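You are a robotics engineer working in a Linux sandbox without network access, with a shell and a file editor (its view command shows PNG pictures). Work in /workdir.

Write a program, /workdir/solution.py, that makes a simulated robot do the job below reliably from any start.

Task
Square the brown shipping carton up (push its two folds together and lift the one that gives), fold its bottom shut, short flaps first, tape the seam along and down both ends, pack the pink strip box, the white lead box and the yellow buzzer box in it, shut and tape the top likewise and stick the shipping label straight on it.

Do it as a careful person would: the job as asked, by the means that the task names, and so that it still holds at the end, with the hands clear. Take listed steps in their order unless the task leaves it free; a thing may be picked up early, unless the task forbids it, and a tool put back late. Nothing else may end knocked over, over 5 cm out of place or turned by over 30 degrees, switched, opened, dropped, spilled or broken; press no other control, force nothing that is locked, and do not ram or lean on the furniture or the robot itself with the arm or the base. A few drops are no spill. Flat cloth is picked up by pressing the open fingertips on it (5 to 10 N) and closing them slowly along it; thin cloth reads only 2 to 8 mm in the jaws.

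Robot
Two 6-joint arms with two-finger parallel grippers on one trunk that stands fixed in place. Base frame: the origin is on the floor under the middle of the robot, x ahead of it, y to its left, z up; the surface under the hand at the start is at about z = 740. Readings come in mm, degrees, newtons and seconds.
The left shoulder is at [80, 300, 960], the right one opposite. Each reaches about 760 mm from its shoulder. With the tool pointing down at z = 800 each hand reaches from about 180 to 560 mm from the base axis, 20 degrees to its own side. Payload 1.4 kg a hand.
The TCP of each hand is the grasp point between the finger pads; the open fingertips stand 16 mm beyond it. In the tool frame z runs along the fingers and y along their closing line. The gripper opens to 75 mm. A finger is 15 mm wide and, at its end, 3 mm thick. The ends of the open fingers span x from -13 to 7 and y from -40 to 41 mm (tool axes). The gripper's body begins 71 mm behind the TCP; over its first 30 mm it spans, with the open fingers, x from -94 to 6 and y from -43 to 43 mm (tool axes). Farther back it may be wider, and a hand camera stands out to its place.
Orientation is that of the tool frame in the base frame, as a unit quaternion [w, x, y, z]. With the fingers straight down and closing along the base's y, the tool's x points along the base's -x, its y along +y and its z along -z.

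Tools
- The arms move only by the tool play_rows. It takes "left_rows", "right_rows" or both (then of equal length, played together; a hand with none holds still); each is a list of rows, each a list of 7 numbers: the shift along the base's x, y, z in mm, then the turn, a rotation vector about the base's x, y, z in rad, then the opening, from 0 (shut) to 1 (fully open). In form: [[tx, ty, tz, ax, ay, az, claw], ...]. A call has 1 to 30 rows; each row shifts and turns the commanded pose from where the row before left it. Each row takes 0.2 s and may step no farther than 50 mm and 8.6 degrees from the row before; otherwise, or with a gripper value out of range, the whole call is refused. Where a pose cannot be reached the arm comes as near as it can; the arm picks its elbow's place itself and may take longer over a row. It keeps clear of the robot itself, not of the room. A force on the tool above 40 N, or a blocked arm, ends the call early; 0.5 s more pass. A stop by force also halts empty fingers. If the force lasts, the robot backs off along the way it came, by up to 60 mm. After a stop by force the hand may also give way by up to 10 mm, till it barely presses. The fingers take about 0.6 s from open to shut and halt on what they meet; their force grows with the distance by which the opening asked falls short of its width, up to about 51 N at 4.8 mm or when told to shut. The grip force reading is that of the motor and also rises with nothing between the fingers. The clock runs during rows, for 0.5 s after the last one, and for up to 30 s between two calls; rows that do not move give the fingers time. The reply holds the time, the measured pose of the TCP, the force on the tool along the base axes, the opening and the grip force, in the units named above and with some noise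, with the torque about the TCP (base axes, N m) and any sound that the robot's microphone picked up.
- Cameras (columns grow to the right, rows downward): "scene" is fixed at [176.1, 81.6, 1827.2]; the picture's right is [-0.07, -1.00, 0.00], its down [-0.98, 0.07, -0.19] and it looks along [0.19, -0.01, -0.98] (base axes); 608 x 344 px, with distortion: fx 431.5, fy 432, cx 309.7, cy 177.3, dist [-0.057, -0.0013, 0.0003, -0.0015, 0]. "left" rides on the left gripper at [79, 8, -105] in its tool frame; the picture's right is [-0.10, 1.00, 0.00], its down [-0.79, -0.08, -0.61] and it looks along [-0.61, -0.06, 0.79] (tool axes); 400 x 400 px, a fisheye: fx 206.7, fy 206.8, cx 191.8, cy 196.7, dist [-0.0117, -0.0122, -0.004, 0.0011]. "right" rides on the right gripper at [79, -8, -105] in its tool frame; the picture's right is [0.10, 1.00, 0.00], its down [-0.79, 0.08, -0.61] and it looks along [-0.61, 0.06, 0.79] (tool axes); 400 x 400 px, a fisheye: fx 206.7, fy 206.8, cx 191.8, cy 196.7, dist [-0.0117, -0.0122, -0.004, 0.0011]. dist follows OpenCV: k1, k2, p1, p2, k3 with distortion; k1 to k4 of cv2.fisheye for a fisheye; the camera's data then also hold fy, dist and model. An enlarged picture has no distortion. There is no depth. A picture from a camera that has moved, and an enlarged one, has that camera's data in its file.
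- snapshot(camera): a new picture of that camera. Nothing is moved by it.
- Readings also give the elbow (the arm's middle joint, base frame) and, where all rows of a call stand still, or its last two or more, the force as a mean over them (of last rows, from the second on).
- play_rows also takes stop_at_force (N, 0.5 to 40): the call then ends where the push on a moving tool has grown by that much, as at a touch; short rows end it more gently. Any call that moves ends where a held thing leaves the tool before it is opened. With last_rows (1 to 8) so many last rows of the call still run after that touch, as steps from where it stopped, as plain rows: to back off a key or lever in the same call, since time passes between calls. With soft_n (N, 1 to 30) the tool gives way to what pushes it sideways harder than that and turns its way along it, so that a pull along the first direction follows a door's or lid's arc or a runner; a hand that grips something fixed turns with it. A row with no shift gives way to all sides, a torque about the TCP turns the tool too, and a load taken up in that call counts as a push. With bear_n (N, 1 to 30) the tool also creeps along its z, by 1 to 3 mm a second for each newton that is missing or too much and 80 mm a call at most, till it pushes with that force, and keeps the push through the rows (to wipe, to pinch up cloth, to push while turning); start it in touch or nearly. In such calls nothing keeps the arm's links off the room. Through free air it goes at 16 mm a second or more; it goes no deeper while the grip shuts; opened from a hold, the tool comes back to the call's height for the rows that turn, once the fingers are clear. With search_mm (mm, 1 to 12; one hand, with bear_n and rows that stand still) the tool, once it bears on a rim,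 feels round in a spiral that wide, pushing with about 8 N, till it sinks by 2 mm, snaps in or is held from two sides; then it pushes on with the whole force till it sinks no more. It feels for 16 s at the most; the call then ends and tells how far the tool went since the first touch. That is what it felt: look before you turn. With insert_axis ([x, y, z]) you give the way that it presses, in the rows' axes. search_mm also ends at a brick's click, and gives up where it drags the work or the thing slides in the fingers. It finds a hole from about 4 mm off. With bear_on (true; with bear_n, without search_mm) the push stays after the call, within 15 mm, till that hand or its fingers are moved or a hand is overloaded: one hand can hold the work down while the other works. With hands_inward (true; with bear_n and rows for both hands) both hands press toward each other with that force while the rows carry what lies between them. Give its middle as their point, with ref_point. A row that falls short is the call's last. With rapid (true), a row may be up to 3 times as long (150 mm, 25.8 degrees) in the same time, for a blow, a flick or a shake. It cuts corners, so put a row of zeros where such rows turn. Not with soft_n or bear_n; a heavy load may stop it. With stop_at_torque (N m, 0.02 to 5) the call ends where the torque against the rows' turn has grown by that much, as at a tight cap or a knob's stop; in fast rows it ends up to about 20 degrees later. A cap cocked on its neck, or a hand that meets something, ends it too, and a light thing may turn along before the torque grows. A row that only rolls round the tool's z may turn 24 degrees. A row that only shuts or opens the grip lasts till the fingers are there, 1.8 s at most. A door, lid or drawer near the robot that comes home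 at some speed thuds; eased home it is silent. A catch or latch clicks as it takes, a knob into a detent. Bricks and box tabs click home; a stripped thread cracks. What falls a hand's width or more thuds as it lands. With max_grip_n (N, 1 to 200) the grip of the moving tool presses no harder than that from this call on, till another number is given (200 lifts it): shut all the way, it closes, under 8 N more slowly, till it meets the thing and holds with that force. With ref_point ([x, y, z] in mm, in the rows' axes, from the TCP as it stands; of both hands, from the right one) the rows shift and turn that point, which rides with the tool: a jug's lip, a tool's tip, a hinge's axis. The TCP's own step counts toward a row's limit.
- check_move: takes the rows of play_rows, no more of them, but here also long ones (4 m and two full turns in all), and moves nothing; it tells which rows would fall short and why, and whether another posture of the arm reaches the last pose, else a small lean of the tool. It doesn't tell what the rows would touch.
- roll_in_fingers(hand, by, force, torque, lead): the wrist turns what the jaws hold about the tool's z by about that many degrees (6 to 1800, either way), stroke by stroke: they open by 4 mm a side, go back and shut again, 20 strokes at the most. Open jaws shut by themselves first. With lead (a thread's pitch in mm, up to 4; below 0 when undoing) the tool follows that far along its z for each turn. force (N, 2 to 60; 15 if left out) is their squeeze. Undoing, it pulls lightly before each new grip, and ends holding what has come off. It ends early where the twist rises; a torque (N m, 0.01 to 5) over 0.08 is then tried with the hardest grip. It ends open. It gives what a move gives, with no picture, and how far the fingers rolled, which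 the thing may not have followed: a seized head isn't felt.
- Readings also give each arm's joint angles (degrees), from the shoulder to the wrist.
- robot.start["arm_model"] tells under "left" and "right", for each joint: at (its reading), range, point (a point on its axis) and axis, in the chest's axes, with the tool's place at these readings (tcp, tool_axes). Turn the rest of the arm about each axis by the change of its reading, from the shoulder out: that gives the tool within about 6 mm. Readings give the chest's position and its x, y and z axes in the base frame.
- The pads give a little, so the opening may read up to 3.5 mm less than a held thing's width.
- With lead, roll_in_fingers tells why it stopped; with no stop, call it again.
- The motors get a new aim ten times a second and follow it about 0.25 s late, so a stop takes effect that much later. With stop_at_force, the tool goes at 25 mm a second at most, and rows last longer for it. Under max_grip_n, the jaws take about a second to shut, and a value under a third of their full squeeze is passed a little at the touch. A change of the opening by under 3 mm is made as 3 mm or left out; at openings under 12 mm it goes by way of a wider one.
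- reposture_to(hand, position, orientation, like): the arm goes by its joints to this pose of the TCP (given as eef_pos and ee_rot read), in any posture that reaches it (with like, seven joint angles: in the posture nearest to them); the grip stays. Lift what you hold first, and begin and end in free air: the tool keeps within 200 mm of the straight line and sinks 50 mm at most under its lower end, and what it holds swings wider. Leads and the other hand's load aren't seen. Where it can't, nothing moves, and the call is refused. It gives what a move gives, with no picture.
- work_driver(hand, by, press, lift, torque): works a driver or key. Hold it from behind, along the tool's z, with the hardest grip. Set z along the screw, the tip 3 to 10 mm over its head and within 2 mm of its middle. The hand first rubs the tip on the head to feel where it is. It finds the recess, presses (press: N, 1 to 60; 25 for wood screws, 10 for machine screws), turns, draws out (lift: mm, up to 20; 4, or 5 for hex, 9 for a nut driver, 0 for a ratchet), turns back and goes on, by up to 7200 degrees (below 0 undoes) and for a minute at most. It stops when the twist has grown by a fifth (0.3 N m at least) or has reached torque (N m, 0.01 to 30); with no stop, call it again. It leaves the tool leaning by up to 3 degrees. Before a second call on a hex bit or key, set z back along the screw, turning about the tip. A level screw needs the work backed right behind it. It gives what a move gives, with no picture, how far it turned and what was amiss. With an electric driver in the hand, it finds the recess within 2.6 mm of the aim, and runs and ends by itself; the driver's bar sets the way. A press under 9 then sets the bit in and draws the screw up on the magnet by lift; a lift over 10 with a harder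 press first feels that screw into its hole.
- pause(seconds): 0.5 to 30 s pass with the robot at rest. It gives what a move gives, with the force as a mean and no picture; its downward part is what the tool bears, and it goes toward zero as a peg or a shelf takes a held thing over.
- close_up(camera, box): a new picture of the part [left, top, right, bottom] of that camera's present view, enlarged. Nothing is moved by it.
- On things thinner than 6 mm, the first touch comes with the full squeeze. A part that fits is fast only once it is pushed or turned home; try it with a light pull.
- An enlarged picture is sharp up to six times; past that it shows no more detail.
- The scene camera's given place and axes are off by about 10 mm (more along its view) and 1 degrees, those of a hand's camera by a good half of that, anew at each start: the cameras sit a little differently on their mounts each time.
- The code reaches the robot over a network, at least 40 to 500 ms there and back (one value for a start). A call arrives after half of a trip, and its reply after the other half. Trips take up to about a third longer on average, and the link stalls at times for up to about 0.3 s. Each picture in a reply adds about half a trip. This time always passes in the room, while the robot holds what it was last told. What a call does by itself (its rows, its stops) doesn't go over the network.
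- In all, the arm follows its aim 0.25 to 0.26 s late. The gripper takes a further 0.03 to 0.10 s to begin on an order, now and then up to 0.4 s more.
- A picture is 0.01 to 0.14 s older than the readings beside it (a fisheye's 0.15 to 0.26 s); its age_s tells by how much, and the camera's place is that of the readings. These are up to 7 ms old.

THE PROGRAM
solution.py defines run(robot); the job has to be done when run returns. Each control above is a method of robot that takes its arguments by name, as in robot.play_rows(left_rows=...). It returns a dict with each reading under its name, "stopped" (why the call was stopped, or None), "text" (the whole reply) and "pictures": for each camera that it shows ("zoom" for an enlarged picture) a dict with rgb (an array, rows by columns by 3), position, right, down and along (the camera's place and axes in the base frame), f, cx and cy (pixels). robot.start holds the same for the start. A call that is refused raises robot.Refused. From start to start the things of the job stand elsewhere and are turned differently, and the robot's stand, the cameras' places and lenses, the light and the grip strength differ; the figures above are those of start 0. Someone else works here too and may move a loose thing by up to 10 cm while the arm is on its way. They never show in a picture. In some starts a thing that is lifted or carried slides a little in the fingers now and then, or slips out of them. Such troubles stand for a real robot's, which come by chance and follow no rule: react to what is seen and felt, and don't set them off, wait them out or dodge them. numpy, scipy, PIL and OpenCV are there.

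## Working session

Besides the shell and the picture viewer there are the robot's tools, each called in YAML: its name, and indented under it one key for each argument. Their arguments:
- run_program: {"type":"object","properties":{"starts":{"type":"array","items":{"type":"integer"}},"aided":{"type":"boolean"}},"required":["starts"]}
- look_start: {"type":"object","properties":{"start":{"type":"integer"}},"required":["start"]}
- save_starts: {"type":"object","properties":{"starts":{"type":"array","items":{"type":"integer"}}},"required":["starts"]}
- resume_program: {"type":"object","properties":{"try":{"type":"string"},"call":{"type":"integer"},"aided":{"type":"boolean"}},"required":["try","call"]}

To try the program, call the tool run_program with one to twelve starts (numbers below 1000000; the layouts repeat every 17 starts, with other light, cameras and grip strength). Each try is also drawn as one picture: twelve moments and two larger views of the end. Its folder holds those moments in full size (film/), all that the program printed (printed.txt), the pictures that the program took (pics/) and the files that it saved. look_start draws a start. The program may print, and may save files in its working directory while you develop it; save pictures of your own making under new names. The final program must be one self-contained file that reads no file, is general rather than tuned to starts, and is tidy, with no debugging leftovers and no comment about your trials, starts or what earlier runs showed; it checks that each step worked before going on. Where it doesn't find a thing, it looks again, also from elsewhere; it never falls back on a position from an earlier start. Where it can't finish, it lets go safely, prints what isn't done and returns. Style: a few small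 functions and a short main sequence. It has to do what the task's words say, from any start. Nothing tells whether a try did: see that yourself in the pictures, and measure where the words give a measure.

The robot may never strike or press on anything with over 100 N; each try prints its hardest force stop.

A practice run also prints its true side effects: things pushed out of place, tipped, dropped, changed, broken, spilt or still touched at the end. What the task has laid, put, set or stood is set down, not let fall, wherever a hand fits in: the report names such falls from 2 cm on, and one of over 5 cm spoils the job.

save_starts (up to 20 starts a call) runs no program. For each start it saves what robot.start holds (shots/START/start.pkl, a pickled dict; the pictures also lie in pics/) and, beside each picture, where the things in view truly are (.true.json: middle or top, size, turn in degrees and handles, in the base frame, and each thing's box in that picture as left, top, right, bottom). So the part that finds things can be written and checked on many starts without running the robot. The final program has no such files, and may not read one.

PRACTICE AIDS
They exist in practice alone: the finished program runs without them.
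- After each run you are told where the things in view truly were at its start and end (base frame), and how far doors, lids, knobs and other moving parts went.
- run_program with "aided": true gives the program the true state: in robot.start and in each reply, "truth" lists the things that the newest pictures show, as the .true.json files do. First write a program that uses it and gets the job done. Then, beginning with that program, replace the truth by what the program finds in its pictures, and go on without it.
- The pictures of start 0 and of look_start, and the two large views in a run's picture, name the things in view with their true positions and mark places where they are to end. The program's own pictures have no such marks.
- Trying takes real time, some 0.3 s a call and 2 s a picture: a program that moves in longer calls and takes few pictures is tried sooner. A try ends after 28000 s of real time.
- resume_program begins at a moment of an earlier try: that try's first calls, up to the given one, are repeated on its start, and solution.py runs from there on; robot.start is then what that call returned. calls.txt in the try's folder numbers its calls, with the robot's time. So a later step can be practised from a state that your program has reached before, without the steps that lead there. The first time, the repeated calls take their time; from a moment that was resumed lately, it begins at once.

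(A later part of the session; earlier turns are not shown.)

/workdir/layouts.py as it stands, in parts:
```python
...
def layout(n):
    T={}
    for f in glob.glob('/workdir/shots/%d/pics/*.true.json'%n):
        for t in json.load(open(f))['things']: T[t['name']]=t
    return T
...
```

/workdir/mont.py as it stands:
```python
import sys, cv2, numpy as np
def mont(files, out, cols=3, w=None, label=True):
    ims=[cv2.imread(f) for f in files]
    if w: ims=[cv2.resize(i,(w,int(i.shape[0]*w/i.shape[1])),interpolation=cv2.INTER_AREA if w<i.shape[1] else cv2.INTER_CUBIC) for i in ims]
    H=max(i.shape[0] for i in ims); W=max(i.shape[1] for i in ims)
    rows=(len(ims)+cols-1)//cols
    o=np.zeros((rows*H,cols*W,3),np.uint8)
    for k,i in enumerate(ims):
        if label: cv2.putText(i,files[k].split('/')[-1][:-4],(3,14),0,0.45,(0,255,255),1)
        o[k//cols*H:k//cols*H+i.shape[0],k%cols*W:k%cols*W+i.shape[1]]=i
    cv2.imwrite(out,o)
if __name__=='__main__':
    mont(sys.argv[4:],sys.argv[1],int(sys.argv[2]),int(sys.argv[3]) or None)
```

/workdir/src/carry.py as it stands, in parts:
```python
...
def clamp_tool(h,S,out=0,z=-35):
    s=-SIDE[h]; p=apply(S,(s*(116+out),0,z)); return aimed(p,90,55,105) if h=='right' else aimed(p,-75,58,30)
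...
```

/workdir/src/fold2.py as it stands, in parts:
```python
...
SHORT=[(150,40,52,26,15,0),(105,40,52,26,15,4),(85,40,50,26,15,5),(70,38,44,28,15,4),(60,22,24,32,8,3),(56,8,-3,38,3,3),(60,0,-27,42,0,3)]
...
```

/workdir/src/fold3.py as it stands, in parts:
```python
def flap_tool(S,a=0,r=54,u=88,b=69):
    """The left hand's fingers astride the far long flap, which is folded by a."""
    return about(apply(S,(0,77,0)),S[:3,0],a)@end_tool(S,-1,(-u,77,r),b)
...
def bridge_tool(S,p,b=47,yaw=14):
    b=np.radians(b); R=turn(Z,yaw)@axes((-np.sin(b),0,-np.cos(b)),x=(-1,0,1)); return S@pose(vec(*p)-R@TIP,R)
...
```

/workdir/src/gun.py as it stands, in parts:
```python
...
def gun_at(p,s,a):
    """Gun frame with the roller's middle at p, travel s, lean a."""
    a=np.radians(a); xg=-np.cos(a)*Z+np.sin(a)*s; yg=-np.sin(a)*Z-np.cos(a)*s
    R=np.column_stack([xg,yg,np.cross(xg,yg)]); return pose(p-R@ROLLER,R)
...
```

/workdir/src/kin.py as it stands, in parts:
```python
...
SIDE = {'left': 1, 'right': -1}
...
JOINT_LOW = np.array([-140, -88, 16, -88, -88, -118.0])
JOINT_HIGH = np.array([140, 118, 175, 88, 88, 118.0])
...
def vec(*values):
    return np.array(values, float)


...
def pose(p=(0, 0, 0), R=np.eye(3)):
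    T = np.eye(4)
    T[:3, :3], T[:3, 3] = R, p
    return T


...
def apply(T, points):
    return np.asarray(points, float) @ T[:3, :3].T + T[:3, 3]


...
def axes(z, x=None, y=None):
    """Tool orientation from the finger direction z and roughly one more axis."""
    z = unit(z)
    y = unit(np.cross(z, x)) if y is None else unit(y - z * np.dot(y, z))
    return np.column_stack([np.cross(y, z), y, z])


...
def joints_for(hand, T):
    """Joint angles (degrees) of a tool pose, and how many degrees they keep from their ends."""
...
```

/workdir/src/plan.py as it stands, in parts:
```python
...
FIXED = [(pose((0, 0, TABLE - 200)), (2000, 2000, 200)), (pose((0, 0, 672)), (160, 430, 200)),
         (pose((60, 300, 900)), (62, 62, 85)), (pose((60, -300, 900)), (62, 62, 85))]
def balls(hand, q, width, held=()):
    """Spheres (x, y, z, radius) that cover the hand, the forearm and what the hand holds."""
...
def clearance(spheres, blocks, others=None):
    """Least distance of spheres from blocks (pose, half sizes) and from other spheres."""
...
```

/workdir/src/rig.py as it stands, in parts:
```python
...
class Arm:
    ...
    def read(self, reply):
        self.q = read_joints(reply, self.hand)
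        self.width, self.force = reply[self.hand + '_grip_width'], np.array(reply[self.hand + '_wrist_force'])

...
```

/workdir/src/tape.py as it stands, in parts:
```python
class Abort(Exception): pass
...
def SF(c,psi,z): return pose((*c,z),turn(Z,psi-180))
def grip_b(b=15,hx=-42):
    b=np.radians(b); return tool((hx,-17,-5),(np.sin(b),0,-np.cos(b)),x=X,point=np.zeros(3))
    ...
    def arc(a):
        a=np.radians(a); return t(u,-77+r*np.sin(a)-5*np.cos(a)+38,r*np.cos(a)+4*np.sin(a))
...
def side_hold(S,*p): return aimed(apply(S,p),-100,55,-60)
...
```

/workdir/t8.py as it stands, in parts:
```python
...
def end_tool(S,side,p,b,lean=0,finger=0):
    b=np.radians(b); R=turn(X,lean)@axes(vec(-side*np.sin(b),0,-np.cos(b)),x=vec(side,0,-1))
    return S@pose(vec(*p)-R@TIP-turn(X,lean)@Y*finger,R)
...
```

```bash
cd /workdir; cat lib.py layouts.py t9.py build.py; for f in e10 e11 e12 e13 e14 e15 e16 e17 e19 e20; do echo "#### $f"; cat src/$f.py; done; ls runs | tail -5; nproc; free -g
```

```text
import sys,pickle,glob,json,os; sys.path.insert(0,'/workdir/src')
from kin import *
from cam import *
np.set_printoptions(precision=2,suppress=True,linewidth=200)
def lastrun(): return sorted(glob.glob('/workdir/runs/*'))[-1]
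def draw(v,segs,T=None,scale=1,col=(255,0,255),im=None):
    if im is None: im=cv2.resize(v.rgb[:,:,::-1],None,fx=scale,fy=scale,interpolation=cv2.INTER_CUBIC)
    for a,b in segs:
        px=v.project(np.linspace(a,b,12),T)
        for p,q in zip(px[:-1],px[1:]):
            if np.isfinite(p+q).all() and np.abs(p).max()<5000: cv2.line(im,tuple(((p+.5)*scale*16-8).astype(int)),tuple(((q+.5)*scale*16-8).astype(int)),col,1,cv2.LINE_AA,4)
    return im
def grid(ims,cols,out='/workdir/pics/m.png'):
    H=max(i.shape[0] for i in ims); W=max(i.shape[1] for i in ims); rows=(len(ims)+cols-1)//cols
    o=np.zeros((rows*H,cols*W,3),np.uint8)
    for k,i in enumerate(ims): o[k//cols*H:k//cols*H+i.shape[0],k%cols*W:k%cols*W+i.shape[1]]=i
    cv2.imwrite(out,o)
def loop(pts): return [(np.array(pts[i],float),np.array(pts[(i+1)%len(pts)],float)) for i in range(len(pts))]
def place(T,segs): return [(apply(T,a),apply(T,b)) for a,b in segs]
def boxsegs(size):
    l,w,h=np.array(size)/2; top=[(l,w,h),(-l,w,h),(-l,-w,h),(l,-w,h)]; bot=[(x,y,-h) for x,y,_ in top]
    return loop(top)+loop(bot)+[(vec(*a),vec(*b)) for a,b in zip(top,bot)]
def shots(run=None):
    out=[]
    for d in pickle.load(open((run or lastrun())+'/shots.pkl','rb')):
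        v=View.__new__(View); v.__dict__.update(d); out.append(v)
    return out
def rectify(v,F,x0,x1,y0,y1,s=3,gridmm=20):
    xs=np.arange(x0,x1,1/s); ys=np.arange(y1,y0,-1/s); g=np.stack(np.meshgrid(xs,ys),-1); P=apply(F,np.dstack([g,0*g[...,0]]))
    px=np.nan_to_num(v.project(P),nan=-9).astype(np.float32); im=cv2.remap(v.rgb[:,:,::-1],px[...,0],px[...,1],cv2.INTER_CUBIC)
    for x in range(int(np.ceil(x0/gridmm))*gridmm,int(x1),gridmm):
        cv2.putText(im,str(x),(int((x-x0)*s),10),0,.33,(0,255,255),1)
        for y in range(int(np.ceil(y0/gridmm))*gridmm,int(y1),gridmm):
            cv2.circle(im,(int((x-x0)*s),int((y1-y)*s)),1,(255,255,0),-1); cv2.putText(im,str(y),(0,int((y1-y)*s)),0,.33,(0,255,255),1)
    return im
HP=np.array([(79,8,-105),(79,-8,-105),(-10,85,-85),(-10,-85,-85),(-75,75,-85),(-75,-75,-85),(-94,43,-85),(-94,-43,-85),(0,0,0)],float)
def selfclear(h,T):
    q=joints_for(h,T)[0]; _,P,_=chain(h,q); p=np.vstack([apply(T,HP),P[3:5]]); r=np.r_[[22]*8,5,42,40]
    d=np.stack([p[:,0]-160,p[:,2]-872],-1); a=np.linalg.norm(np.maximum(d,0),axis=1)+np.minimum(d.max(1),0)
    b=np.hypot(np.hypot(p[:,0]-60,np.abs(p[:,1])-300).clip(70)-70,(p[:,2]-990).clip(0))
    return (np.minimum(a,b)-r).min()
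def margin(h,T): return joints_for(h,T)[1]
from lib import *
def layout(n):
    T={}
    for f in glob.glob('/workdir/shots/%d/pics/*.true.json'%n):
        for t in json.load(open(f))['things']: T[t['name']]=t
    return T
if __name__=='__main__':
  ims=[]; s=.27
  for n in range(17):
    T=layout(n); im=np.full((200,340,3),255,np.uint8); P=lambda p:(int(170-p[1]*s),int(225-p[0]*s))
    def rect(c,yaw,a0,a1,b0,b1,col):
        R=turn(Z,yaw); pts=[P(vec(*c[:2],0)+R@vec(a,b,0)) for a,b in ((a0,b0),(a1,b0),(a1,b1),(a0,b1))]; cv2.polylines(im,[np.array(pts)],True,col,1)
    for x in (200,400,600): cv2.line(im,P((x,-700)),P((x,700)),(225,225,225))
    for y in (-300,0,300): cv2.line(im,P((0,y)),P((900,y)),(225,225,225))
    for k,t in T.items():
        if k.endswith('inside'): rect(t['top'],t['yaw'],-110,260,44.5-127.5,44.5+127.5,(0,90,160))
        elif 'carton' not in k and 'size' in t:
            l,w=t['size'][:2]; rect(t['centre'],t['yaw'],-l/2,l/2,-w/2,w/2,{'p':(200,0,255),'w':(90,90,90),'y':(0,190,190),'r':(0,0,255),'s':(255,0,0)}.get(k[0],(0,120,0)))
    cv2.putText(im,str(n),(3,14),0,.5,(0,0,0)); cv2.rectangle(im,(0,0),(339,199),(0,0,0)); ims.append(im)
  grid(ims,4)
from lib import *
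from plan import *
import itertools
TIP=vec(-3,0,16)
def SF(c,psi,z): return pose((*c,z),turn(Z,psi-180))
def tool(p,z,x=None,y=None,point=TIP):
    R=axes(z,x=x,y=y); return pose(np.asarray(p,float)-R@point,R)
def aimed(p,az,tilt,roll=0):
    d=turn(Z,az)@vec(np.sin(np.radians(tilt)),0,-np.cos(np.radians(tilt))); return tool(p,d,x=turn(d,roll)@-Z)
def score(h,T,S):
    q,m=joints_for(h,T)
    if m<5: return m-20,m,0,0,0
    b=balls(h,q,0); blocks=[(S@pose((0,0,-90)),(112,79,92)),(S@pose((0,0,20)),(110,45,30))]
    near=clearance(b[2:6],blocks); far=clearance(b[6:],blocks); fx=clearance(b,FIXED)
    return min(m,near*2+6,far-2,fx-8),m,near,far,fx
if __name__=='__main__':
  for h,s in (('right',1),('left',-1)):
    out=[]
    for k in (0,.5,1):
      for az,tilt,roll in itertools.product(range(0,181,15) if s>0 else range(-150,1,15),(20,30,40,50,60),range(-120,121,30)):
        r=[]
        for z in (918,843):
          for psi,c in ((90,(385,-45)),(116,(385,-55)),(142,(390,-70))):
            S=SF(c,psi,z); r.append(score(h,aimed(apply(S,(s*118,0,-35)),az+k*(psi-90),tilt,roll),S))
            if r[-1][0]<-5: break
          if r[-1][0]<-5: break
        r=np.array(r); out.append((r[:,0].min(),k,az,tilt,roll,*r[:,1:].min(0)))
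    print(h); print(np.array(sorted(out)[::-1][:8]))
import sys,re
out=''
for f in sys.argv[1:]:
    t=open(f).read()
    t=re.sub(r'^from (kin|plan|rig|cam|dev|see|job|geo) import \*\n','',t,flags=re.M)
    out+=t+'\n\n'
open('/workdir/solution.py','w').write(out)
compile(out,'solution.py','exec')
#### e10
def gunlog(rig,H,tag,cam='scene'):
    T=truth(rig,cam,False); g=T.get('red tape gun'); G=rig.arms['right'].at()@inv(H)
    log(tag,'gun true',g and (g['centre'],g['yaw'],g['tilt'],g.get('handles')),'mine',G[:3,3],apply(G,(-94,-17,0)),[ (n,t) for n,t in T.items() if 'tape' in n and 'gun' not in n])
def run(robot):
    rig,ex=begin(robot); cal0(rig); L,R=rig.arms['left'],rig.arms['right']
    H=gun_grip(); G=pose((542,-391,769),turn(Z,-10))
    rig.swing({'right':shifted(G@H,90*Z)},claw={'right':0.7}); rig.move({'right':G@H},speed=60); rig.settle('right'); status(rig,'at',['right'])
    rig.grip({'right':0}); status(rig,'shut',['right']); r=rig.robot.pause(seconds=1); log(r['right_wrist_force'],r['right_torque'],r['right_grasp_force'])
    rig.move({'right':shifted(G@H,80*Z)},speed=40); status(rig,'lift',['right']); r=rig.robot.pause(seconds=2); log(r['right_wrist_force'],r['right_torque']); torques(rig,'right'); gunlog(rig,H,'lift','right')
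    shot(rig,'lift','right')
    rig.move({'right':shifted(G@H,70*Z)},speed=40); status(rig,'lower',['right']); r=rig.robot.pause(seconds=2); log(r['right_wrist_force'],r['right_torque']); torques(rig,'right')
    rig.move({'right':shifted(G@H,250*Z-50*X)},speed=80); gunlog(rig,H,'high','right')
    rig.swing({'right':gun_at(vec(470,-130,820),turn(Z,165)@X,-20)@H}); rig.settle('right'); status(rig,'up',['right']); gunlog(rig,H,'up'); shot(rig,'up'); shot(rig,'up','right')
    rig.swing({'left':tool((400,130,830),-Z-0.6*Y,x=Y)},claw={'left':0}); shot(rig,'up','left')
    save(rig,'held')
#### e11
def gunlog(rig,H,tag,cam='scene'):
    T=truth(rig,cam,False); g=T.get('red tape gun'); G=rig.arms['right'].at()@inv(H)
    log(tag,g and (g['centre'],g['yaw'],g['tilt']),'mine',G[:3,3],'roller',apply(G,ROLLER),'F',rig.arms['right'].force,[ (n,t) for n,t in T.items() if 'tape' in n and 'gun' not in n],[l for l in rig.reply['text'].split('\n') if 'sound' in l or 'hear' in l])
def run(robot):
    rig,ex=begin(robot,'031_start0/ck_held'); L,R=rig.arms['left'],rig.arms['right']
    H=shifted(gun_grip(),16*X); s=turn(Z,183)@X
    R.weight,R.weight_at,R.point=4.7,apply(inv(H),(10,-5,0)),apply(inv(H),ROLLER)
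    rig.move({'left':tool((400,185,830),-Z-0.9*Y,x=Y)})
    rig.move({'left':tool((390,190,748),-Z-0.9*Y,x=Y)},push={'left':-8*Z})
    p=vec(420,123,763); a0=-25; tilt=0
    g=lambda d,z,a:about(p+d*s+z*Z,s,tilt)@gun_at(p+d*s+z*Z,s,a)@H
    log(joints_for('right',g(0,0,a0)),joints_for('right',g(90,0,a0)))
    rig.move({'right':g(0,30,a0)}); rig.settle('right'); gunlog(rig,H,'above'); ang(rig)
    rig.move({'right':g(0,0,a0)},speed=25)
    rig.move({'right':g(0,0,a0)},push={'right':-10*Z}); rig.robot.pause(seconds=2); gunlog(rig,H,'press')
    rig.move({'right':g(100,0,a0)},speed=25); gunlog(rig,H,'rolled'); shot(rig,'rolled',at=(400,100,780),size=150)
    rig.move({'right':g(110,40,a0)},push={'right':0*Z},speed=40); gunlog(rig,H,'lifted')
    shot(rig,'lift',at=(400,100,780),size=150); shot(rig,'l','left')
#### e12
def clear(h,q):
    T=chain(h,q)[0]; P=apply(T,HAND_PTS)
    return P[:,2].min()>825 and P[:,0].max()<600 and P[:,0].min()>205 and np.linalg.norm(P-arm_base(h),axis=1).min()>190 and (P[:,1]*SIDE[h]).min()>-200
def run(robot):
    rig,ex=begin(robot); rng=np.random.default_rng(1); out=[]
    tgt=vec(396,10,745)
    for h in ('right','left'):
        o='left' if h=='right' else 'right'; park=chain(o,vec(40*SIDE[o],0,95,80,0,0))[0]
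        rig.swing({o:park})
        Q=[]
        while len(Q)<45:
            q=rng.uniform(JOINT_LOW+8,JOINT_HIGH-8); q[0]=rng.uniform(-70,30)*SIDE[h]
            T=chain(h,q)[0]; c=apply(T,(79,0,-105)); d=T[:3,:3]@vec(-.61,0,.79); up=T[:3,:3]@vec(.79,0,.61); e=tgt-c
            if clear(h,q) and 170<np.linalg.norm(e)<380 and unit(e)@unit(d+.25*up)>.8 and -unit(e)[2]>.5: Q.append(q)
        cur=rig.arms[h].q
        while Q:
            Q.sort(key=lambda q:np.abs(q-cur).max())
            k=next((i for i,q in enumerate(Q) if all(clear(h,cur+(q-cur)*s) for s in np.linspace(.3,1,8))),None)
            if k is None: break
            q=Q.pop(k); ok=rig.swing({h:chain(h,q)[0]},claw={h:1.0}); cur=rig.arms[h].q
            r=rig.robot.pause(seconds=.5); p=rig.robot.snapshot(camera=h)
            out.append((h,p['pictures'][h],r,rig.arms[h].sent))
    pickle.dump(out,open('cal.pkl','wb')); log(len(out))
#### e13
def run(robot):
    rig,ex=begin(robot,'018_start0/ck_sq'); L,R=rig.arms['left'],rig.arms['right']
    K,th,T=ctruth(rig); u,v=K[:3,0],K[:3,1]
    rig.move({'right':shifted(R.aim,15*u+40*Z),'left':shifted(L.aim,-20*u+10*Z)},push={'left':0*Z,'right':0*Z},speed=40)
    rig.move({'right':shifted(R.aim,60*u+20*Z),'left':shifted(L.aim,-60*u+150*Z)})
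    K,th,T=ctruth(rig); u,v=K[:3,0],K[:3,1]; B=K@pose(cparts(th)['c back wall'][1])
    save(rig,'relaxed')
    def pinch(up,g,b):
        gg,bb=np.radians([g,b]); f=v*np.cos(gg)-Z*np.sin(gg)
        return pose(apply(B,(up,-50.5,0))-f*52,axes(f*np.cos(bb)-u*np.sin(bb),x=u*np.cos(bb)+f*np.sin(bb)))
    for up in (-60,0,50):
      for g,b in ((20,0),(30,0),(40,0),(50,0),(30,15),(40,15),(50,15),(40,30),(50,30),(55,45)):
        P=shifted(pinch(up,g,b),-15*v)
        if R.margin(P)>1:
            q0,q1=joints_for('right',R.sent)[0],joints_for('right',P)[0]
            log(up,g,b,q1,can(rig,'right',[shifted(chain('right',q0+s*(q1-q0))[0],(1-s)*60*X) for s in np.linspace(0,1,6)[1:]])[:230])
#### e14
def run(robot):
    rig,ex=begin(robot,'037_start0/ck_relaxed'); L,R=rig.arms['left'],rig.arms['right']
    K,th,T=ctruth(rig)
    H=stand0(rig,K,th,upended(365,-50)); save(rig,'stood',H=H)
    shot(rig,'stood',at=(360,0,900),size=250); shot(rig,'stood','right')
#### e15
def run(robot):
    rig,ex=begin(robot,'046_start0/ck_sq'); L,R=rig.arms['left'],rig.arms['right']
    K,th,T=ctruth(rig); S=pose((385,-25,918),turn(Z,-90)); u=S[:3,0]
    stand0(rig,K,th,S); save(rig,'stood')
    hold_back(rig,S,8); ctruth(rig,'both'); shot(rig,'both',at=(380,0,900),size=200)
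    rig.grip({'left':40/75}); rig.move({'left':[shifted(L.aim,-35*u+40*Z),shifted(L.aim,-90*u+60*Z),shifted(L.aim,-160*u+50*Z)]})
    K,th,T=ctruth(rig,'handed'); B=apply(K,cparts(th)['c back wall'][1]); log('back',apply(inv(S),B))
    S=shifted(S,u*apply(inv(S),B)[0])
    if th<20 or K[2,1]>-.97: return
    save(rig,'held',S=S,th=th)
    fold_a(rig,S,th); save(rig,'a',S=S); fold_b(rig,S); save(rig,'b',S=S)
#### e16
def run(robot):
    rig,ex=begin(robot); rng=np.random.default_rng(2); out=[]
    for h in ('right','left'):
        o='left' if h=='right' else 'right'
        rig.swing({o:chain(o,vec(50*SIDE[o],0,95,80,0,0))[0],h:chain(h,vec(-20*SIDE[h],10,95,70,0,0))[0]}); q0=joints_for(h,rig.arms[h].sent)[0]; n=0
        while n<450:
            q=rng.uniform(JOINT_LOW+3,JOINT_HIGH-3); q[0]=rng.uniform(-85,50)*SIDE[h]
            T=chain(h,q)[0]; P=apply(T,HAND_PTS)
            if not(T[2,2]<0.1 and 745<T[2,3]<1080 and 90<P[:,0].min()<230 and P[:,2].min()>735 and T[0,3]>170): continue
            if np.abs(joints_for(h,T)[0]-q).max()>1: continue
            c=float(rng.integers(2)); prev=rig.arms[h].sent; rows=[]
            for s in np.linspace(0,1,7)[1:]:
                B=chain(h,q0+s*(q-q0))[0]; rows.append(np.r_[B[:3,3]-prev[:3,3],rotvec(B[:3,:3]@prev[:3,:3].T),c].tolist()); prev=B
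            try: out.append((h,q,c,robot.check_move(**{h+'_rows':rows})['text'])); n+=1
            except robot.Refused as e: pass
    pickle.dump(out,open('chk.pkl','wb')); log(len(out))
#### e17
def run(robot):
    rig,ex=begin(robot,'047_start0/ck_held'); L,R=rig.arms['left'],rig.arms['right']; S,th=ex['S'],ex['th']
    lt=lambda p:end_tool(S,-1,p,48,38); u=S[:3,0]
    def wall(t,d=100,o=10,h=-20):
        t=np.radians(t); return (-110-d*np.cos(t)-o*np.sin(t),75-d*np.sin(t)+o*np.cos(t),h)
    rig.travel('left',lt(wall(th,o=60,h=40)),1)
    rig.move({'left':lt(wall(th,o=35))}); rig.settle('left'); now=th
    for top in (104,125,150):
        rig.move({'left':[lt(wall(t)) for t in np.linspace(now,top,8)]},push={'left':[3*u]*8},speed=50); ctruth(rig,'pushed %d'%top); status(rig,'wall')
        shot(rig,'p%d'%top,at=(380,0,900),size=200)
        now=40
        rig.move({'left':[lt(wall(t,o=20)) for t in np.linspace(top,now,8)]},push={'left':0*u},speed=50); ctruth(rig,'released')
        rig.robot.pause(seconds=5); ctruth(rig,'later')
#### e19
def run(robot):
    rig,ex=begin(robot,'051_start0/ck_short1'); L,R=rig.arms['left'],rig.arms['right']; S=ex['S']; s=-1; h='left'
    def cycle(p,b,wait,speed=70):
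        rig.move({h:[end_tool(S,s,(s*62,0,30),b),end_tool(S,s,(s*56,0,0),b),end_tool(S,s,p,b)]},push={h:-2*Z},speed=60); ctruth(rig,'down'); status(rig,'down',[h])
        if wait: rig.robot.pause(seconds=wait)
        rig.move({h:[end_tool(S,s,(s*56,0,0),b),end_tool(S,s,(s*62,0,45),b)]},push={h:0*Z},speed=speed); ctruth(rig,'free after %d'%wait)
    cycle((-60,0,-27),42,0); cycle((-60,0,-27),42,10); cycle((-60,0,-27),42,30); cycle((-60,0,-27),42,0,15)
    cycle((-70,0,-42),30,0); shot(rig,'end',at=(380,0,900),size=200); cycle((-78,0,-52),22,0); rig.robot.pause(seconds=20); ctruth(rig,'later')
#### e20
def run(robot):
    rig,ex=begin(robot,'056_start0/ck_short2'); S=ex['S']; L=rig.arms['left']; A=L.aim
    rig.move({'left':[shifted(A,8*Z),shifted(A,8*Z+62*Y),shifted(A,62*Y)]},speed=50); K,th,T=ctruth(rig,'moved'); S=mouth(K)
    fork(rig,S); K,th,T=ctruth(rig,'rolled'); S=mouth(K); save(rig,'rolled',S=S)
    back(rig,S); K,th,T=ctruth(rig); S=mouth(K); save(rig,'back',S=S)
    front(rig,S); K,th,T=ctruth(rig); S=mouth(K); save(rig,'front',S=S)
    press(rig,S); save(rig,'shut',S=S)
087_start0
088_start0
089_start0
090_start0
091_start0
2
               total        used        free      shared  buff/cache   available
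Mem:               3           0           3           0           0           3
Swap:              0           0           0
```

View /workdir/start0/pics/000_scene.png

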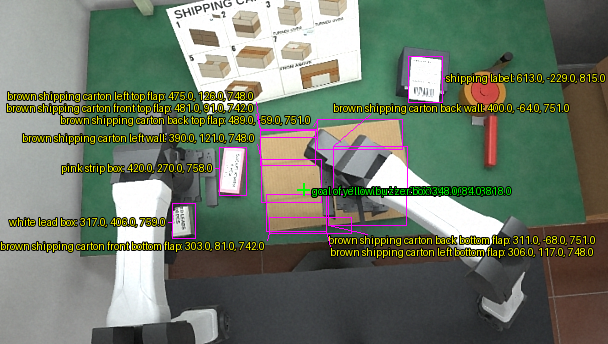

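```bash
cd /workdir; python3 layouts.py; cp pics/m.png pics/layouts.png; cat runs/091_start0/log.txt | cut -c1-230; ls runs/091_start0; python3 -c "
from layouts import *
T=layout(0)
for k,t in T.items(): print(k,{a:b for a,b in t.items() if a not in ('name','box')})
"
```

```text
    th=87 bB=90 bT=1 fB=90 lB=90 lT=-1 | c [417.    1.5 818.4] yaw -86.7 uz 0.00 v [-1.   -0.06 -0.  ] 
under t415 l at [315.4  49.8 897.5] err [-1.2  3.9 -7. ] 1.5deg F [-0.1 -0.2  1.4] w 59.8
   under th=87 bB=90 bT=1 fB=90 lB=90 lT=-1 | c [417.    1.5 818.4] yaw -86.7 uz 0.00 v [-1.   -0.06 -0.  ] 
   26 th=87 bB=90 bT=1 fB=90 fT=2 lB=90 lT=-1 | c [417.    1.5 818.4] yaw -86.7 uz 0.00 v [-1.   -0.06 -0.  ] 
   0 th=87 bB=90 bT=1 fB=90 fT=-6 lB=90 lT=-1 | c [454.1   3.9 831.6] yaw -83.8 uz -0.00 v [-0.92 -0.1   0.37] 
shut t418 l at [386.2  51.5 947.8] err [1.1 1.7 3. ] 0.9deg F [-3.   1.7  0. ] w 2.6
   hang th=87 bB=90 bT=1 fB=90 lB=90 lT=-1 | c [363.3  95.  794.7] yaw -88.7 uz -0.02 v [ 0.   -0.02  1.  ] 
hang t423 l at [450.5 148.3 905.6] err [-1.5 -1.7 -0.4] 0.7deg F [ 4.7 -1.2  1.2] w 2.6
   stood th=87 bB=90 bT=1 fB=90 fT=-4 lB=90 lT=-1 | c [363.8  92.  792.4] yaw -88.8 uz 0.00 v [-0.  0.  1.] 
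CHECKPOINT upright call 328
    th=87 bB=90 bT=1 fB=90 fT=-4 lB=90 lT=-1 | c [363.8  92.  792.4] yaw -88.8 uz 0.00 v [-0.  0.  1.] 
white margin 37.509411594589075
grip t438 l at [345.3 408.1 773. ] err [-0.5 -0.4 -2.3] 0.5deg F [-1.1 -0.3  2.8] w 54.0
lift t440 l at [351.  410.3 832.9] err [ 5.3  1.8 -2.4] 0.9deg F [ 0.6  0.  -2.7] w 54.0
over t445 l at [371.8 112.4 974.3] err [0.4 0.1 1. ] 0.4deg F [-1.3  0.1 -3.3] w 54.0
z130 t449 l at [373.2 111.9 911.8] err [-0.1 -0.5 -1.5] 0.2deg F [ 1.3  1.2 -2.2] w 54.0
    th=87 bB=90 bT=1 fB=90 fT=-4 lB=90 lT=-1 | c [363.8  92.  792.3] yaw -88.8 uz -0.00 v [-0. -0.  1.] 
z85 t450 l at [384.3 112.7 868.1] err [ 0.9  0.1 -0.2] 0.2deg F [-3.6  2.9 -0.7] w 54.0
    th=87 bB=90 bT=1 fB=90 fT=-4 lB=90 lT=-1 rB=90 | c [363.8  92.  792.3] yaw -88.8 uz 0.00 v [0. 0. 1.] 
z48 t453 l at [394.6 113.8 831.9] err [1.2 0.9 0.6] 0.4deg F [-0.2  0.6  0.8] w 54.0
    th=87 bB=90 bT=1 fB=90 fT=-4 lB=90 lT=-1 rB=90 | c [363.8  92.  792.3] yaw -88.8 uz 0.00 v [0. 0. 1.] 
z20 t455 l at [394.6 112.7 804.1] err [ 1.3 -0.2  0.8] 0.6deg F [-4.1  1.5 -0.3] w 54.0
    th=87 bB=90 bT=1 fB=90 fT=-4 lB=90 lT=-1 rB=90 | c [363.8  92.  792.3] yaw -88.8 uz 0.00 v [0. 0. 1.] 
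z-2 t456 l at [398.6 109.8 794.9] err [ 5.3 -3.  13.6] 2.1deg F [-0.7  1.5  5.7] w 54.0
    th=87 bB=90 bT=1 fB=90 fT=-4 lB=90 lT=-1 rB=90 | c [368.   94.  793.7] yaw -90.5 uz 0.00 v [ 0.02 -0.    1.  ] 
white [-34.4  25.9 -77. ] 92.0 4
    th=87 bB=90 bT=1 fT=-4 lB=90 lT=-1 | c [372.6  94.  792.3] yaw -90.3 uz -0.00 v [-0. -0.  1.] 
    th=87 bB=90 bT=1 fT=-4 lB=90 lT=-1 | c [372.6  94.  792.3] yaw -90.3 uz -0.00 v [-0. -0.  1.] 
yellow margin 55.63622341046786
grip t477 l at [468.7 445.4 772.8] err [4.3 1.4 3.6] 1.0deg F [ 0.1  0.  -0.2] w 34.4
lift t478 l at [471.3 446.4 828.9] err [ 6.9  2.4 -0.4] 1.2deg F [-0.8  0.  -3. ] w 34.2
over t483 l at [379.9  67.  965.5] err [-0.5  0.2 -1.8] 0.7deg F [-0.6  0.8  1. ] w 34.2
z130 t488 l at [382.8  66.7 906.3] err [ 0.3 -0.1 -1. ] 0.2deg F [-4.6  3.  -1.7] w 34.2
    th=87 bB=90 bT=1 fB=90 fT=-4 lT=-1 rB=90 | c [372.5  94.  792.4] yaw -90.3 uz -0.00 v [ 0. -0.  1.] 
z85 t492 l at [393.8  66.7 861.6] err [ 1.4  0.  -0.7] 0.3deg F [-2.1  1.4 -0.3] w 34.2
    th=87 bB=90 bT=1 fB=90 fT=-4 lT=-1 rB=90 | c [372.5  94.  792.3] yaw -90.3 uz 0.00 v [0. 0. 1.] 
z48 t495 l at [403.9  65.7 821.3] err [ 1.5 -0.9 -4. ] 0.4deg F [ 2.7 -1.1 -1.6] w 34.2
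    th=87 bB=90 bT=1 fB=90 fT=-4 lB=90 rB=90 | c [372.5  94.  792.3] yaw -90.3 uz 0.00 v [-0.  0.  1.] 
z20 t499 l at [404.4  62.2 813.4] err [ 2.  -4.4 16.1] 1.4deg F [-2.2  0.5 14.6] w 33.2
    th=87 bB=90 bT=1 fB=90 fT=-4 lB=90 rB=90 | c [373.   94.3 792.3] yaw -90.0 uz 0.00 v [-0.  0.  1.] 
z-2 t501 l at [405.1  62.1 814. ] err [ 2.7 -4.6 38.7] 1.5deg F [-3.8  2.5 20.5] w 33.2
    th=87 bB=90 bT=1 fB=90 fT=-4 lB=90 rB=90 | c [373.   93.5 792.3] yaw -90.0 uz 0.00 v [-0.  0.  1.] 
yellow [ 61.9  27.7 -69. ] -87.0 90
    th=87 bB=90 bT=1 fT=-4 lT=-2 rB=90 | c [377.5  96.  792.3] yaw -88.8 uz 0.00 v [-0.  0.  1.] 
    th=87 bB=90 bT=1 fT=-4 lT=-2 rB=90 | c [377.5  96.  792.3] yaw -88.8 uz 0.00 v [-0.  0.  1.] 
pink margin 46.74293385066619
grip t518 l at [418.9 270.5 772.9] err [ 2.4 -0.1 -0. ] 0.6deg F [-2.9  0.3  1.3] w 51.2
lift t519 l at [420.7 270.3 830.7] err [ 4.2 -0.2 -2.2] 1.2deg F [-0.1 -0.2 -2.3] w 51.2
over t526 l at [368.  100.8 966.7] err [-0.5  1.4 -4.2] 0.5deg F [ 0.3 -1.  -2.7] w 51.2
z130 t530 l at [366.3  97.9 910.4] err [-0.1 -1.5 -0.5] 0.3deg F [ 0.1 -0.5 -2.7] w 51.2
    th=87 bB=90 fB=90 fT=-6 lB=90 lT=1 | c [364.9  52.5 792.4] yaw -74.1 uz 0.00 v [-0.  0.  1.] 
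z85 t534 l at [357.4  99.8 865.9] err [1.  0.7 0. ] 0.4deg F [ 0.1  0.2 -3.3] w 51.2
    th=87 bB=90 fB=90 fT=-6 lB=90 lT=1 rB=90 | c [364.8  52.5 792.4] yaw -74.1 uz 0.00 v [-0.  0.  1.] 
z48 t536 l at [347.7  99.3 827.8] err [ 1.2  0.4 -1.1] 0.5deg F [-0.5  1.7  1. ] w 51.2
    th=87 bB=90 bT=-2 fB=90 fT=-6 lB=90 lT=1 rB=90 | c [360.5  50.9 792.3] yaw -75.8 uz -0.00 v [ 0. -0.  1.] 
z20 t540 l at [345.  101.  797.3] err [-1.5  2.1 -3.6] 0.3deg F [-1.1 -1.6  8. ] w 51.0
    th=87 bB=90 bT=-2 fB=90 fT=-6 lB=90 lT=2 rB=90 | c [356.   52.  792.3] yaw -79.1 uz -0.00 v [ 0. -0.  1.] 
z-2 t541 l at [345.3  99.9 797.4] err [-1.2  1.  18.5] 0.3deg F [-2.4  0.9 12.2] w 50.8
    th=87 bB=90 bT=-2 fB=90 fT=-6 lB=90 lT=2 rB=90 | c [356.   52.  792.3] yaw -79.1 uz -0.00 v [ 0. -0.  1.] 
pink [  1.1 -44.6 -78. ] 91.0 0
    th=87 bB=90 bT=-1 fB=90 fT=-6 lB=90 | c [351.5  47.5 792.4] yaw -84.6 uz 0.00 v [-0.  0.  1.] 
CHECKPOINT packed call 453
calls.txt
ck_packed.pkl
ck_upright.pkl
film
film.png
log.txt
pics
printed.txt
s00_white.png
s01_yellow.png
s02_pink.png
s03_packed.png
shots.pkl
solution.py
pink strip box {'centre': [420.0, 270.0, 758.0], 'size': [115.0, 52.0, 36.0], 'yaw': 171.0, 'tilt': 0, 'foot_top_z': [740.0, 776.0]}
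brown shipping carton inside {'top': [348.0, 84.0, 818.0], 'size': [208.0, 138.0], 'yaw': -87.0}
white lead box {'centre': [317.0, 406.0, 759.0], 'size': [105.0, 55.0, 38.0], 'yaw': -175.0, 'tilt': 0, 'foot_top_z': [740.0, 778.0]}
yellow buzzer box {'centre': [477.0, 471.0, 757.0], 'size': [80.0, 54.0, 34.0], 'yaw': 65.0, 'tilt': 0, 'foot_top_z': [740.0, 774.0]}
shipping label {'centre': [613.0, -229.0, 815.0], 'size': [76.0, 114.0, 0.0], 'yaw': -101.0, 'tilt': 0, 'foot_top_z': [814.0, 816.0]}
brown shipping carton back bottom flap {'centre': [311.0, -68.0, 751.0], 'handles': [[284.0, -106.0, 751.0]], 'moves': 'turns', 'axis': [0.05, -1.0, 0.0], 'pivot': [350.0, -66.0, 751.0], 'now': 0.0, 'shut_open': [90.0, 0.0]}
brown shipping carton front bottom flap {'centre': [303.0, 81.0, 742.0], 'handles': [[272.0, 115.0, 742.0]], 'moves': 'turns', 'axis': [-0.05, 1.0, 0.0], 'pivot': [342.0, 83.0, 742.0], 'now': 0.0, 'shut_open': [90.0, 0.0]}
brown shipping carton left bottom flap {'centre': [306.0, 117.0, 748.0], 'handles': [[277.0, 91.0, 749.0]], 'moves': 'turns', 'axis': [0.05, -1.0, 0.03], 'pivot': [344.0, 119.0, 748.0], 'now': 0.0, 'shut_open': [90.0, 0.0]}
brown shipping carton back wall {'centre': [400.0, -64.0, 751.0], 'moves': 'turns', 'axis': [-1.0, -0.05, 0.0], 'pivot': [406.0, -174.0, 749.0], 'now': 178.0, 'shut_open': [90.0, 0.0]}
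brown shipping carton left wall {'centre': [390.0, 121.0, 748.0], 'moves': 'turns', 'axis': [-1.0, -0.05, 0.0], 'pivot': [394.0, 46.0, 749.0], 'now': 2.0, 'shut_open': [90.0, 0.0]}
brown shipping carton back top flap {'centre': [489.0, -59.0, 751.0], 'handles': [[519.0, -57.0, 751.0]], 'moves': 'turns', 'axis': [-0.05, 1.0, 0.0], 'pivot': [451.0, -61.0, 751.0], 'now': 0.0, 'shut_open': [90.0, 0.0]}
brown shipping carton front top flap {'centre': [481.0, 91.0, 742.0], 'handles': [[511.0, 92.0, 742.0]], 'moves': 'turns', 'axis': [0.05, -1.0, 0.0], 'pivot': [443.0, 89.0, 742.0], 'now': 0.0, 'shut_open': [90.0, 0.0]}
brown shipping carton left top flap {'centre': [475.0, 126.0, 748.0], 'handles': [[505.0, 127.0, 748.0]], 'moves': 'turns', 'axis': [-0.05, 1.0, -0.03], 'pivot': [437.0, 124.0, 748.0], 'now': 0.0, 'shut_open': [90.0, 0.0]}
```

View /workdir/pics/layouts.png

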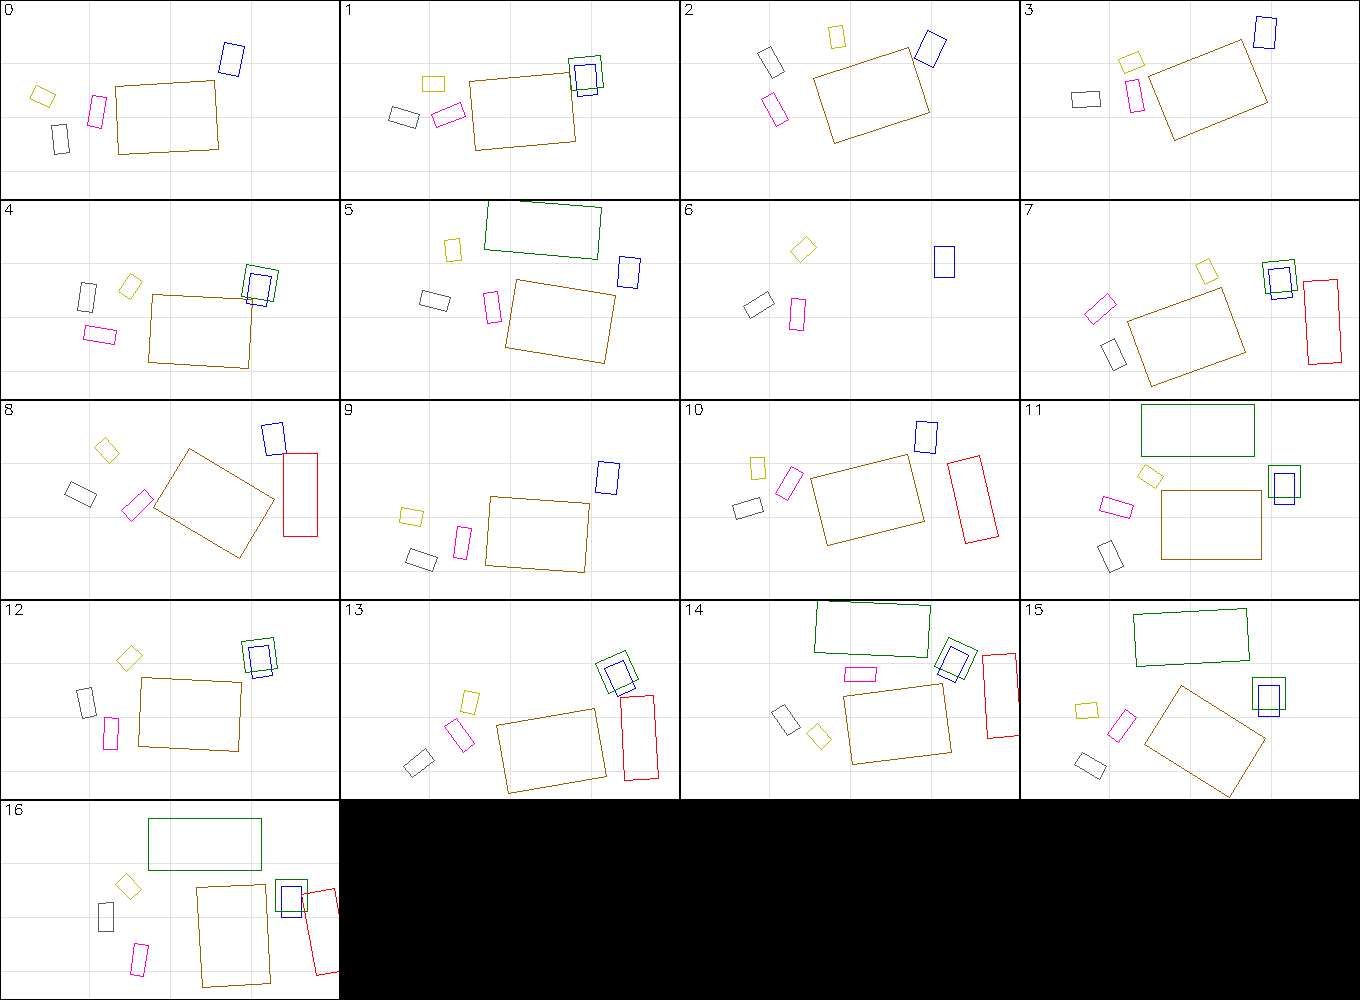

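```bash
cd /workdir; python3 mont.py pics/m.png 2 700 runs/091_start0/s0*.png; ls runs/091_start0/pics | tail -30 | tr '\n' ' '
```

```text
461_scene.json 461_scene.png 462_scene.json 462_scene.png 463_scene.json 463_scene.png 464_left.json 464_left.png 482_scene.json 482_scene.png 487_scene.json 487_scene.png 490_scene.json 490_scene.png 495_scene.json 495_scene.png 497_scene.json 497_scene.png 498_scene.json 498_scene.png 499_zoom.json 499_zoom.png 503_left.json 503_left.png 504_scene.json 504_scene.png 506_scene.json 506_scene.png 507_zoom.json 507_zoom.png 
```

View /workdir/pics/m.png

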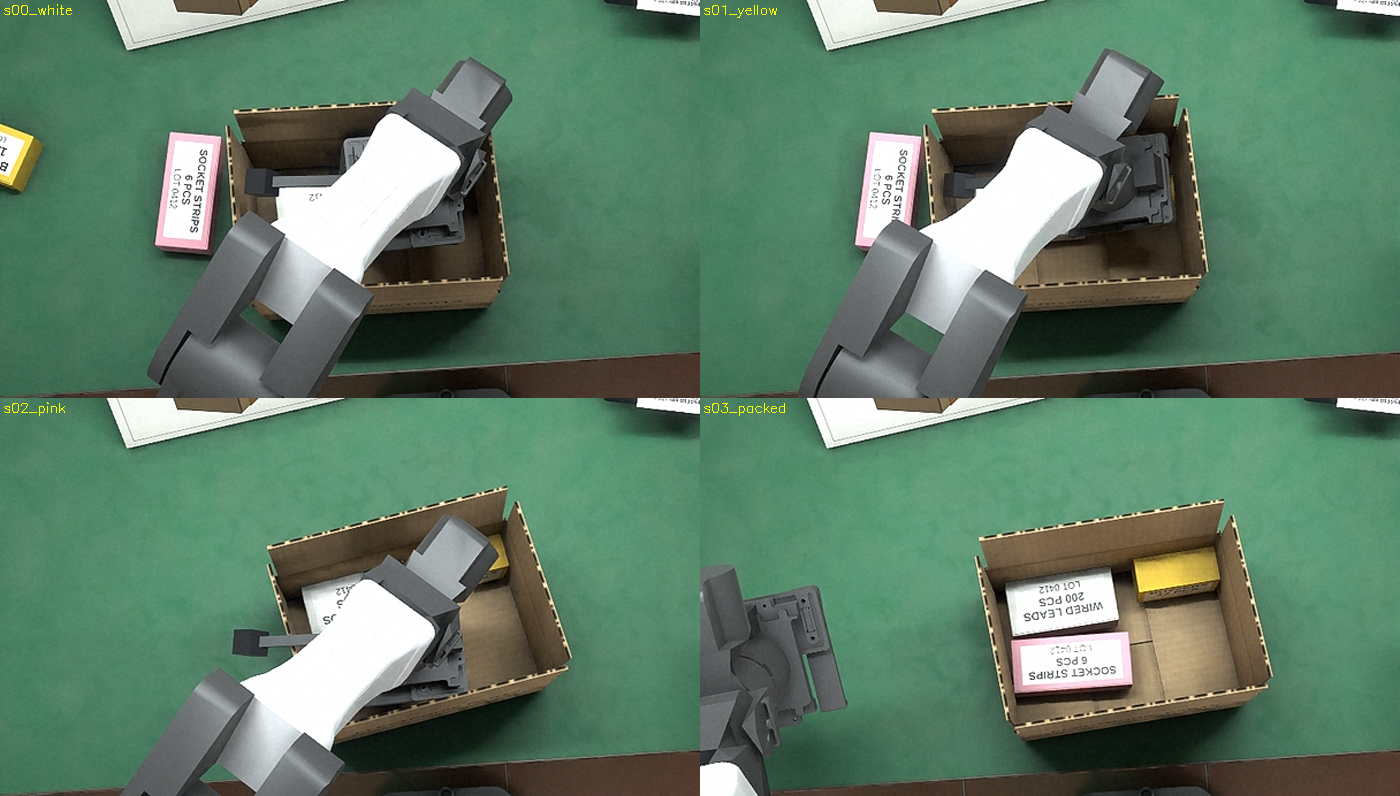

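```bash
cd /workdir; cat > off.py <<'E'
from lib import *
from plan import *
import itertools
TIP=vec(-3,0,16)
def tool(p,z,x=None,y=None,point=TIP):
    R=axes(z,x=x,y=y); return pose(np.asarray(p,float)-R@point,R)
for f in 'fold2 fold3 gun tape carry pack'.split(): exec(open('/workdir/src/%s.py'%f).read())
def mm(h,poses):
    r=[joints_for(h,T) for T in poses]; k=int(np.argmin([m for _,m in r])); q=r[k][0]; j=int(np.argmin(np.minimum(q-JOINT_LOW,JOINT_HIGH-q)))
    c=min(clearance(balls(h,q,0)[2:],FIXED) for q,_ in r)
    return '%3.0f(j%d,%d)c%-3.0f'%(r[k][1],j,k,c)
E
cat > t15.py <<'E'
from off import *
for z in (918,843):
  for c in ((385,-45),(385,-10),(365,-10),(385,20),(365,40),(410,-10),(410,-45),(365,90)):
    S=SF(c,90,z)
    print(z,c,'shL',mm('left',[end_tool(S,-1,(-u,w,zz),b,lean) for u,w,zz,b,lean,f in SHORT]),'shR',mm('right',[end_tool(S,1,(u,w,zz),b,lean) for u,w,zz,b,lean,f in SHORT]),
      'take',mm('left',[flap_tool(S,0,70,155),flap_tool(S)]),'roll',mm('left',[flap_tool(S,a) for a in (20,40,55,69)]),'bridge',mm('right',[bridge_tool(S,p) for p in ((40,-30,100),(-50,-44,55),(-52,-44,2))]),
      'arc',mm('right',[arc(S,a,-25,62-a/8) for a in (-14,0,30,64)]))
H=grip_b()
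way=[(140,-52,25),(126,-52,25),(132,22,24),(92,14,22),(5,14,18),(-25,14,6),(-92,14,-25),(-138,16,-48),(-126,-56,-55),(-132,-58,-28),(-160,-72,-25)]
for z in (918,843):
  for c,psi in (((395,-70),142),((395,-40),142),((420,-70),142),((420,-40),135),((395,-70),130),((395,-70),150),((420,-100),150)):
    S=SF(c,psi,z); u=S[:3,0]
    print(z,c,psi,'gun',mm('right',[gun_at(apply(S,(uu,0,h)),-u,a)@H for uu,h,a in way]),'cover',mm('left',[end_tool(S,-1,(-80,0,h),34) for h in (3,65)]),'side',mm('left',[side_hold(S,*p) for p in ((-50,135,25),(10,100,25),(40,50,0))]),'clamp',[mm(h,[clamp_tool(h,S,o) for o in (0,35)]) for h in SIDE])
E
python3 t15.py
```

```text
918 (385, -45) shL  38(j3,0)c161 shR  33(j3,0)c161 take  20(j4,0)c177 roll  22(j3,3)c76  bridge  12(j5,2)c170 arc  32(j3,2)c183
918 (385, -10) shL  37(j3,0)c161 shR  36(j3,0)c161 take  17(j3,0)c177 roll  21(j2,3)c75  bridge   5(j5,2)c170 arc  33(j3,2)c179
918 (365, -10) shL  37(j3,0)c161 shR  36(j3,0)c161 take  19(j4,0)c177 roll  16(j2,3)c60  bridge   3(j5,2)c160 arc  35(j3,2)c179
918 (385, 20) shL  35(j3,0)c161 shR  37(j3,0)c161 take   4(j3,0)c177 roll  20(j2,3)c74  bridge  -0(j5,2)c170 arc  33(j3,2)c174
918 (365, 40) shL  34(j3,0)c161 shR  39(j3,0)c161 take  -2(j3,0)c177 roll  15(j2,3)c61  bridge  -5(j5,2)c160 arc  35(j3,2)c175
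918 (410, -10) shL  35(j3,0)c161 shR  34(j3,0)c161 take  13(j3,0)c177 roll  24(j4,0)c94  bridge   8(j5,2)c170 arc  30(j3,2)c174
918 (410, -45) shL  36(j3,0)c161 shR  32(j3,0)c161 take  19(j4,0)c177 roll  24(j3,3)c95  bridge  11(j3,0)c170 arc  29(j3,2)c178
918 (365, 90) shL  30(j3,0)c161 shR  40(j3,2)c161 take -19(j3,0)c176 roll  10(j5,1)c72  bridge -12(j5,2)c160 arc  32(j3,2)c166
843 (385, -45) shL  53(j4,6)c86  shR  40(j5,0)c86  take  20(j4,0)c102 roll  -1(j3,3)c57  bridge  12(j5,2)c95  arc  49(j3,2)c143
843 (385, -10) shL  49(j5,0)c86  shR  46(j5,0)c86  take  19(j4,0)c102 roll  -1(j3,3)c56  bridge   5(j5,2)c95  arc  49(j3,2)c143
843 (365, -10) shL  50(j5,0)c86  shR  47(j5,0)c86  take  19(j4,0)c102 roll  -6(j3,3)c39  bridge   3(j5,2)c95  arc  52(j3,2)c138
843 (385, 20) shL  44(j5,0)c86  shR  50(j5,0)c86  take  16(j5,0)c102 roll   2(j3,3)c57  bridge  -0(j5,2)c95  arc  49(j3,2)c143
843 (365, 40) shL  41(j5,0)c86  shR  53(j4,6)c86  take   8(j5,0)c102 roll  -0(j3,3)c42  bridge  -5(j5,2)c95  arc  51(j3,2)c138
843 (410, -10) shL  47(j5,0)c86  shR  44(j5,0)c86  take  19(j4,0)c102 roll   5(j3,3)c79  bridge   8(j5,2)c95  arc  46(j3,2)c143
843 (410, -45) shL  52(j4,6)c86  shR  39(j5,0)c86  take  19(j4,0)c102 roll   4(j3,3)c79  bridge  14(j5,2)c95  arc  46(j3,2)c143
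843 (365, 90) shL  31(j5,0)c86  shR  56(j3,2)c86  take  -8(j5,0)c102 roll  10(j5,1)c60  bridge -12(j5,2)c95  arc  49(j3,2)c138
918 (395, -70) 142 gun  26(j4,0)c79  cover  45(j3,1)c103 side  21(j3,0)c162 clamp [' 19(j2,1)c61 ', ' 18(j3,1)c140']
918 (395, -40) 142 gun  29(j4,0)c79  cover  46(j3,1)c103 side  16(j3,0)c165 clamp [' 16(j2,1)c52 ', ' 25(j3,1)c140']
918 (420, -70) 142 gun  26(j4,0)c81  cover  45(j3,1)c118 side  12(j3,1)c159 clamp [' 24(j2,1)c77 ', '  7(j3,1)c140']
918 (420, -40) 135 gun  34(j4,0)c69  cover  47(j3,1)c131 side  -3(j2,1)c161 clamp [' 22(j2,1)c77 ', ' 17(j3,1)c140']
918 (395, -70) 130 gun  29(j4,8)c74  cover  46(j3,1)c124 side  16(j3,0)c160 clamp [' 21(j2,1)c68 ', ' 18(j3,1)c140']
918 (395, -70) 150 gun  22(j4,0)c79  cover  43(j3,1)c94  side  25(j3,0)c163 clamp [' 20(j2,1)c60 ', ' 18(j3,1)c140']
918 (420, -100) 150 gun  -5(j2,2)c81  cover  41(j3,1)c107 side  13(j2,2)c158 clamp [' 28(j2,1)c81 ', '-10(j3,1)c139']
843 (395, -70) 142 gun  26(j4,0)c4   cover  57(j2,0)c54  side  33(j4,0)c103 clamp [' 13(j2,1)c34 ', ' 29(j3,1)c65 ']
843 (395, -40) 142 gun  29(j4,0)c4   cover  51(j2,0)c54  side  30(j3,0)c103 clamp ['  9(j2,1)c18 ', ' 33(j4,1)c65 ']
843 (420, -70) 142 gun  26(j4,0)c11  cover  61(j2,0)c77  side  30(j3,0)c103 clamp [' 18(j2,1)c49 ', ' 20(j3,1)c65 ']
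843 (420, -40) 135 gun  34(j4,0)c16  cover  55(j2,0)c95  side  21(j3,0)c103 clamp [' 16(j2,1)c49 ', ' 29(j3,1)c65 ']
843 (395, -70) 130 gun  29(j4,8)c6   cover  56(j2,0)c84  side  31(j3,0)c103 clamp [' 14(j2,1)c41 ', ' 29(j3,1)c65 ']
843 (395, -70) 150 gun  19(j2,10)c4   cover  60(j2,0)c37  side  33(j4,0)c103 clamp [' 14(j2,1)c32 ', ' 30(j3,1)c65 ']
843 (420, -100) 150 gun  14(j2,10)c10  cover  57(j3,1)c60  side  31(j2,2)c103 clamp [' 23(j2,1)c53 ', ' -3(j2,1)c65 ']
```

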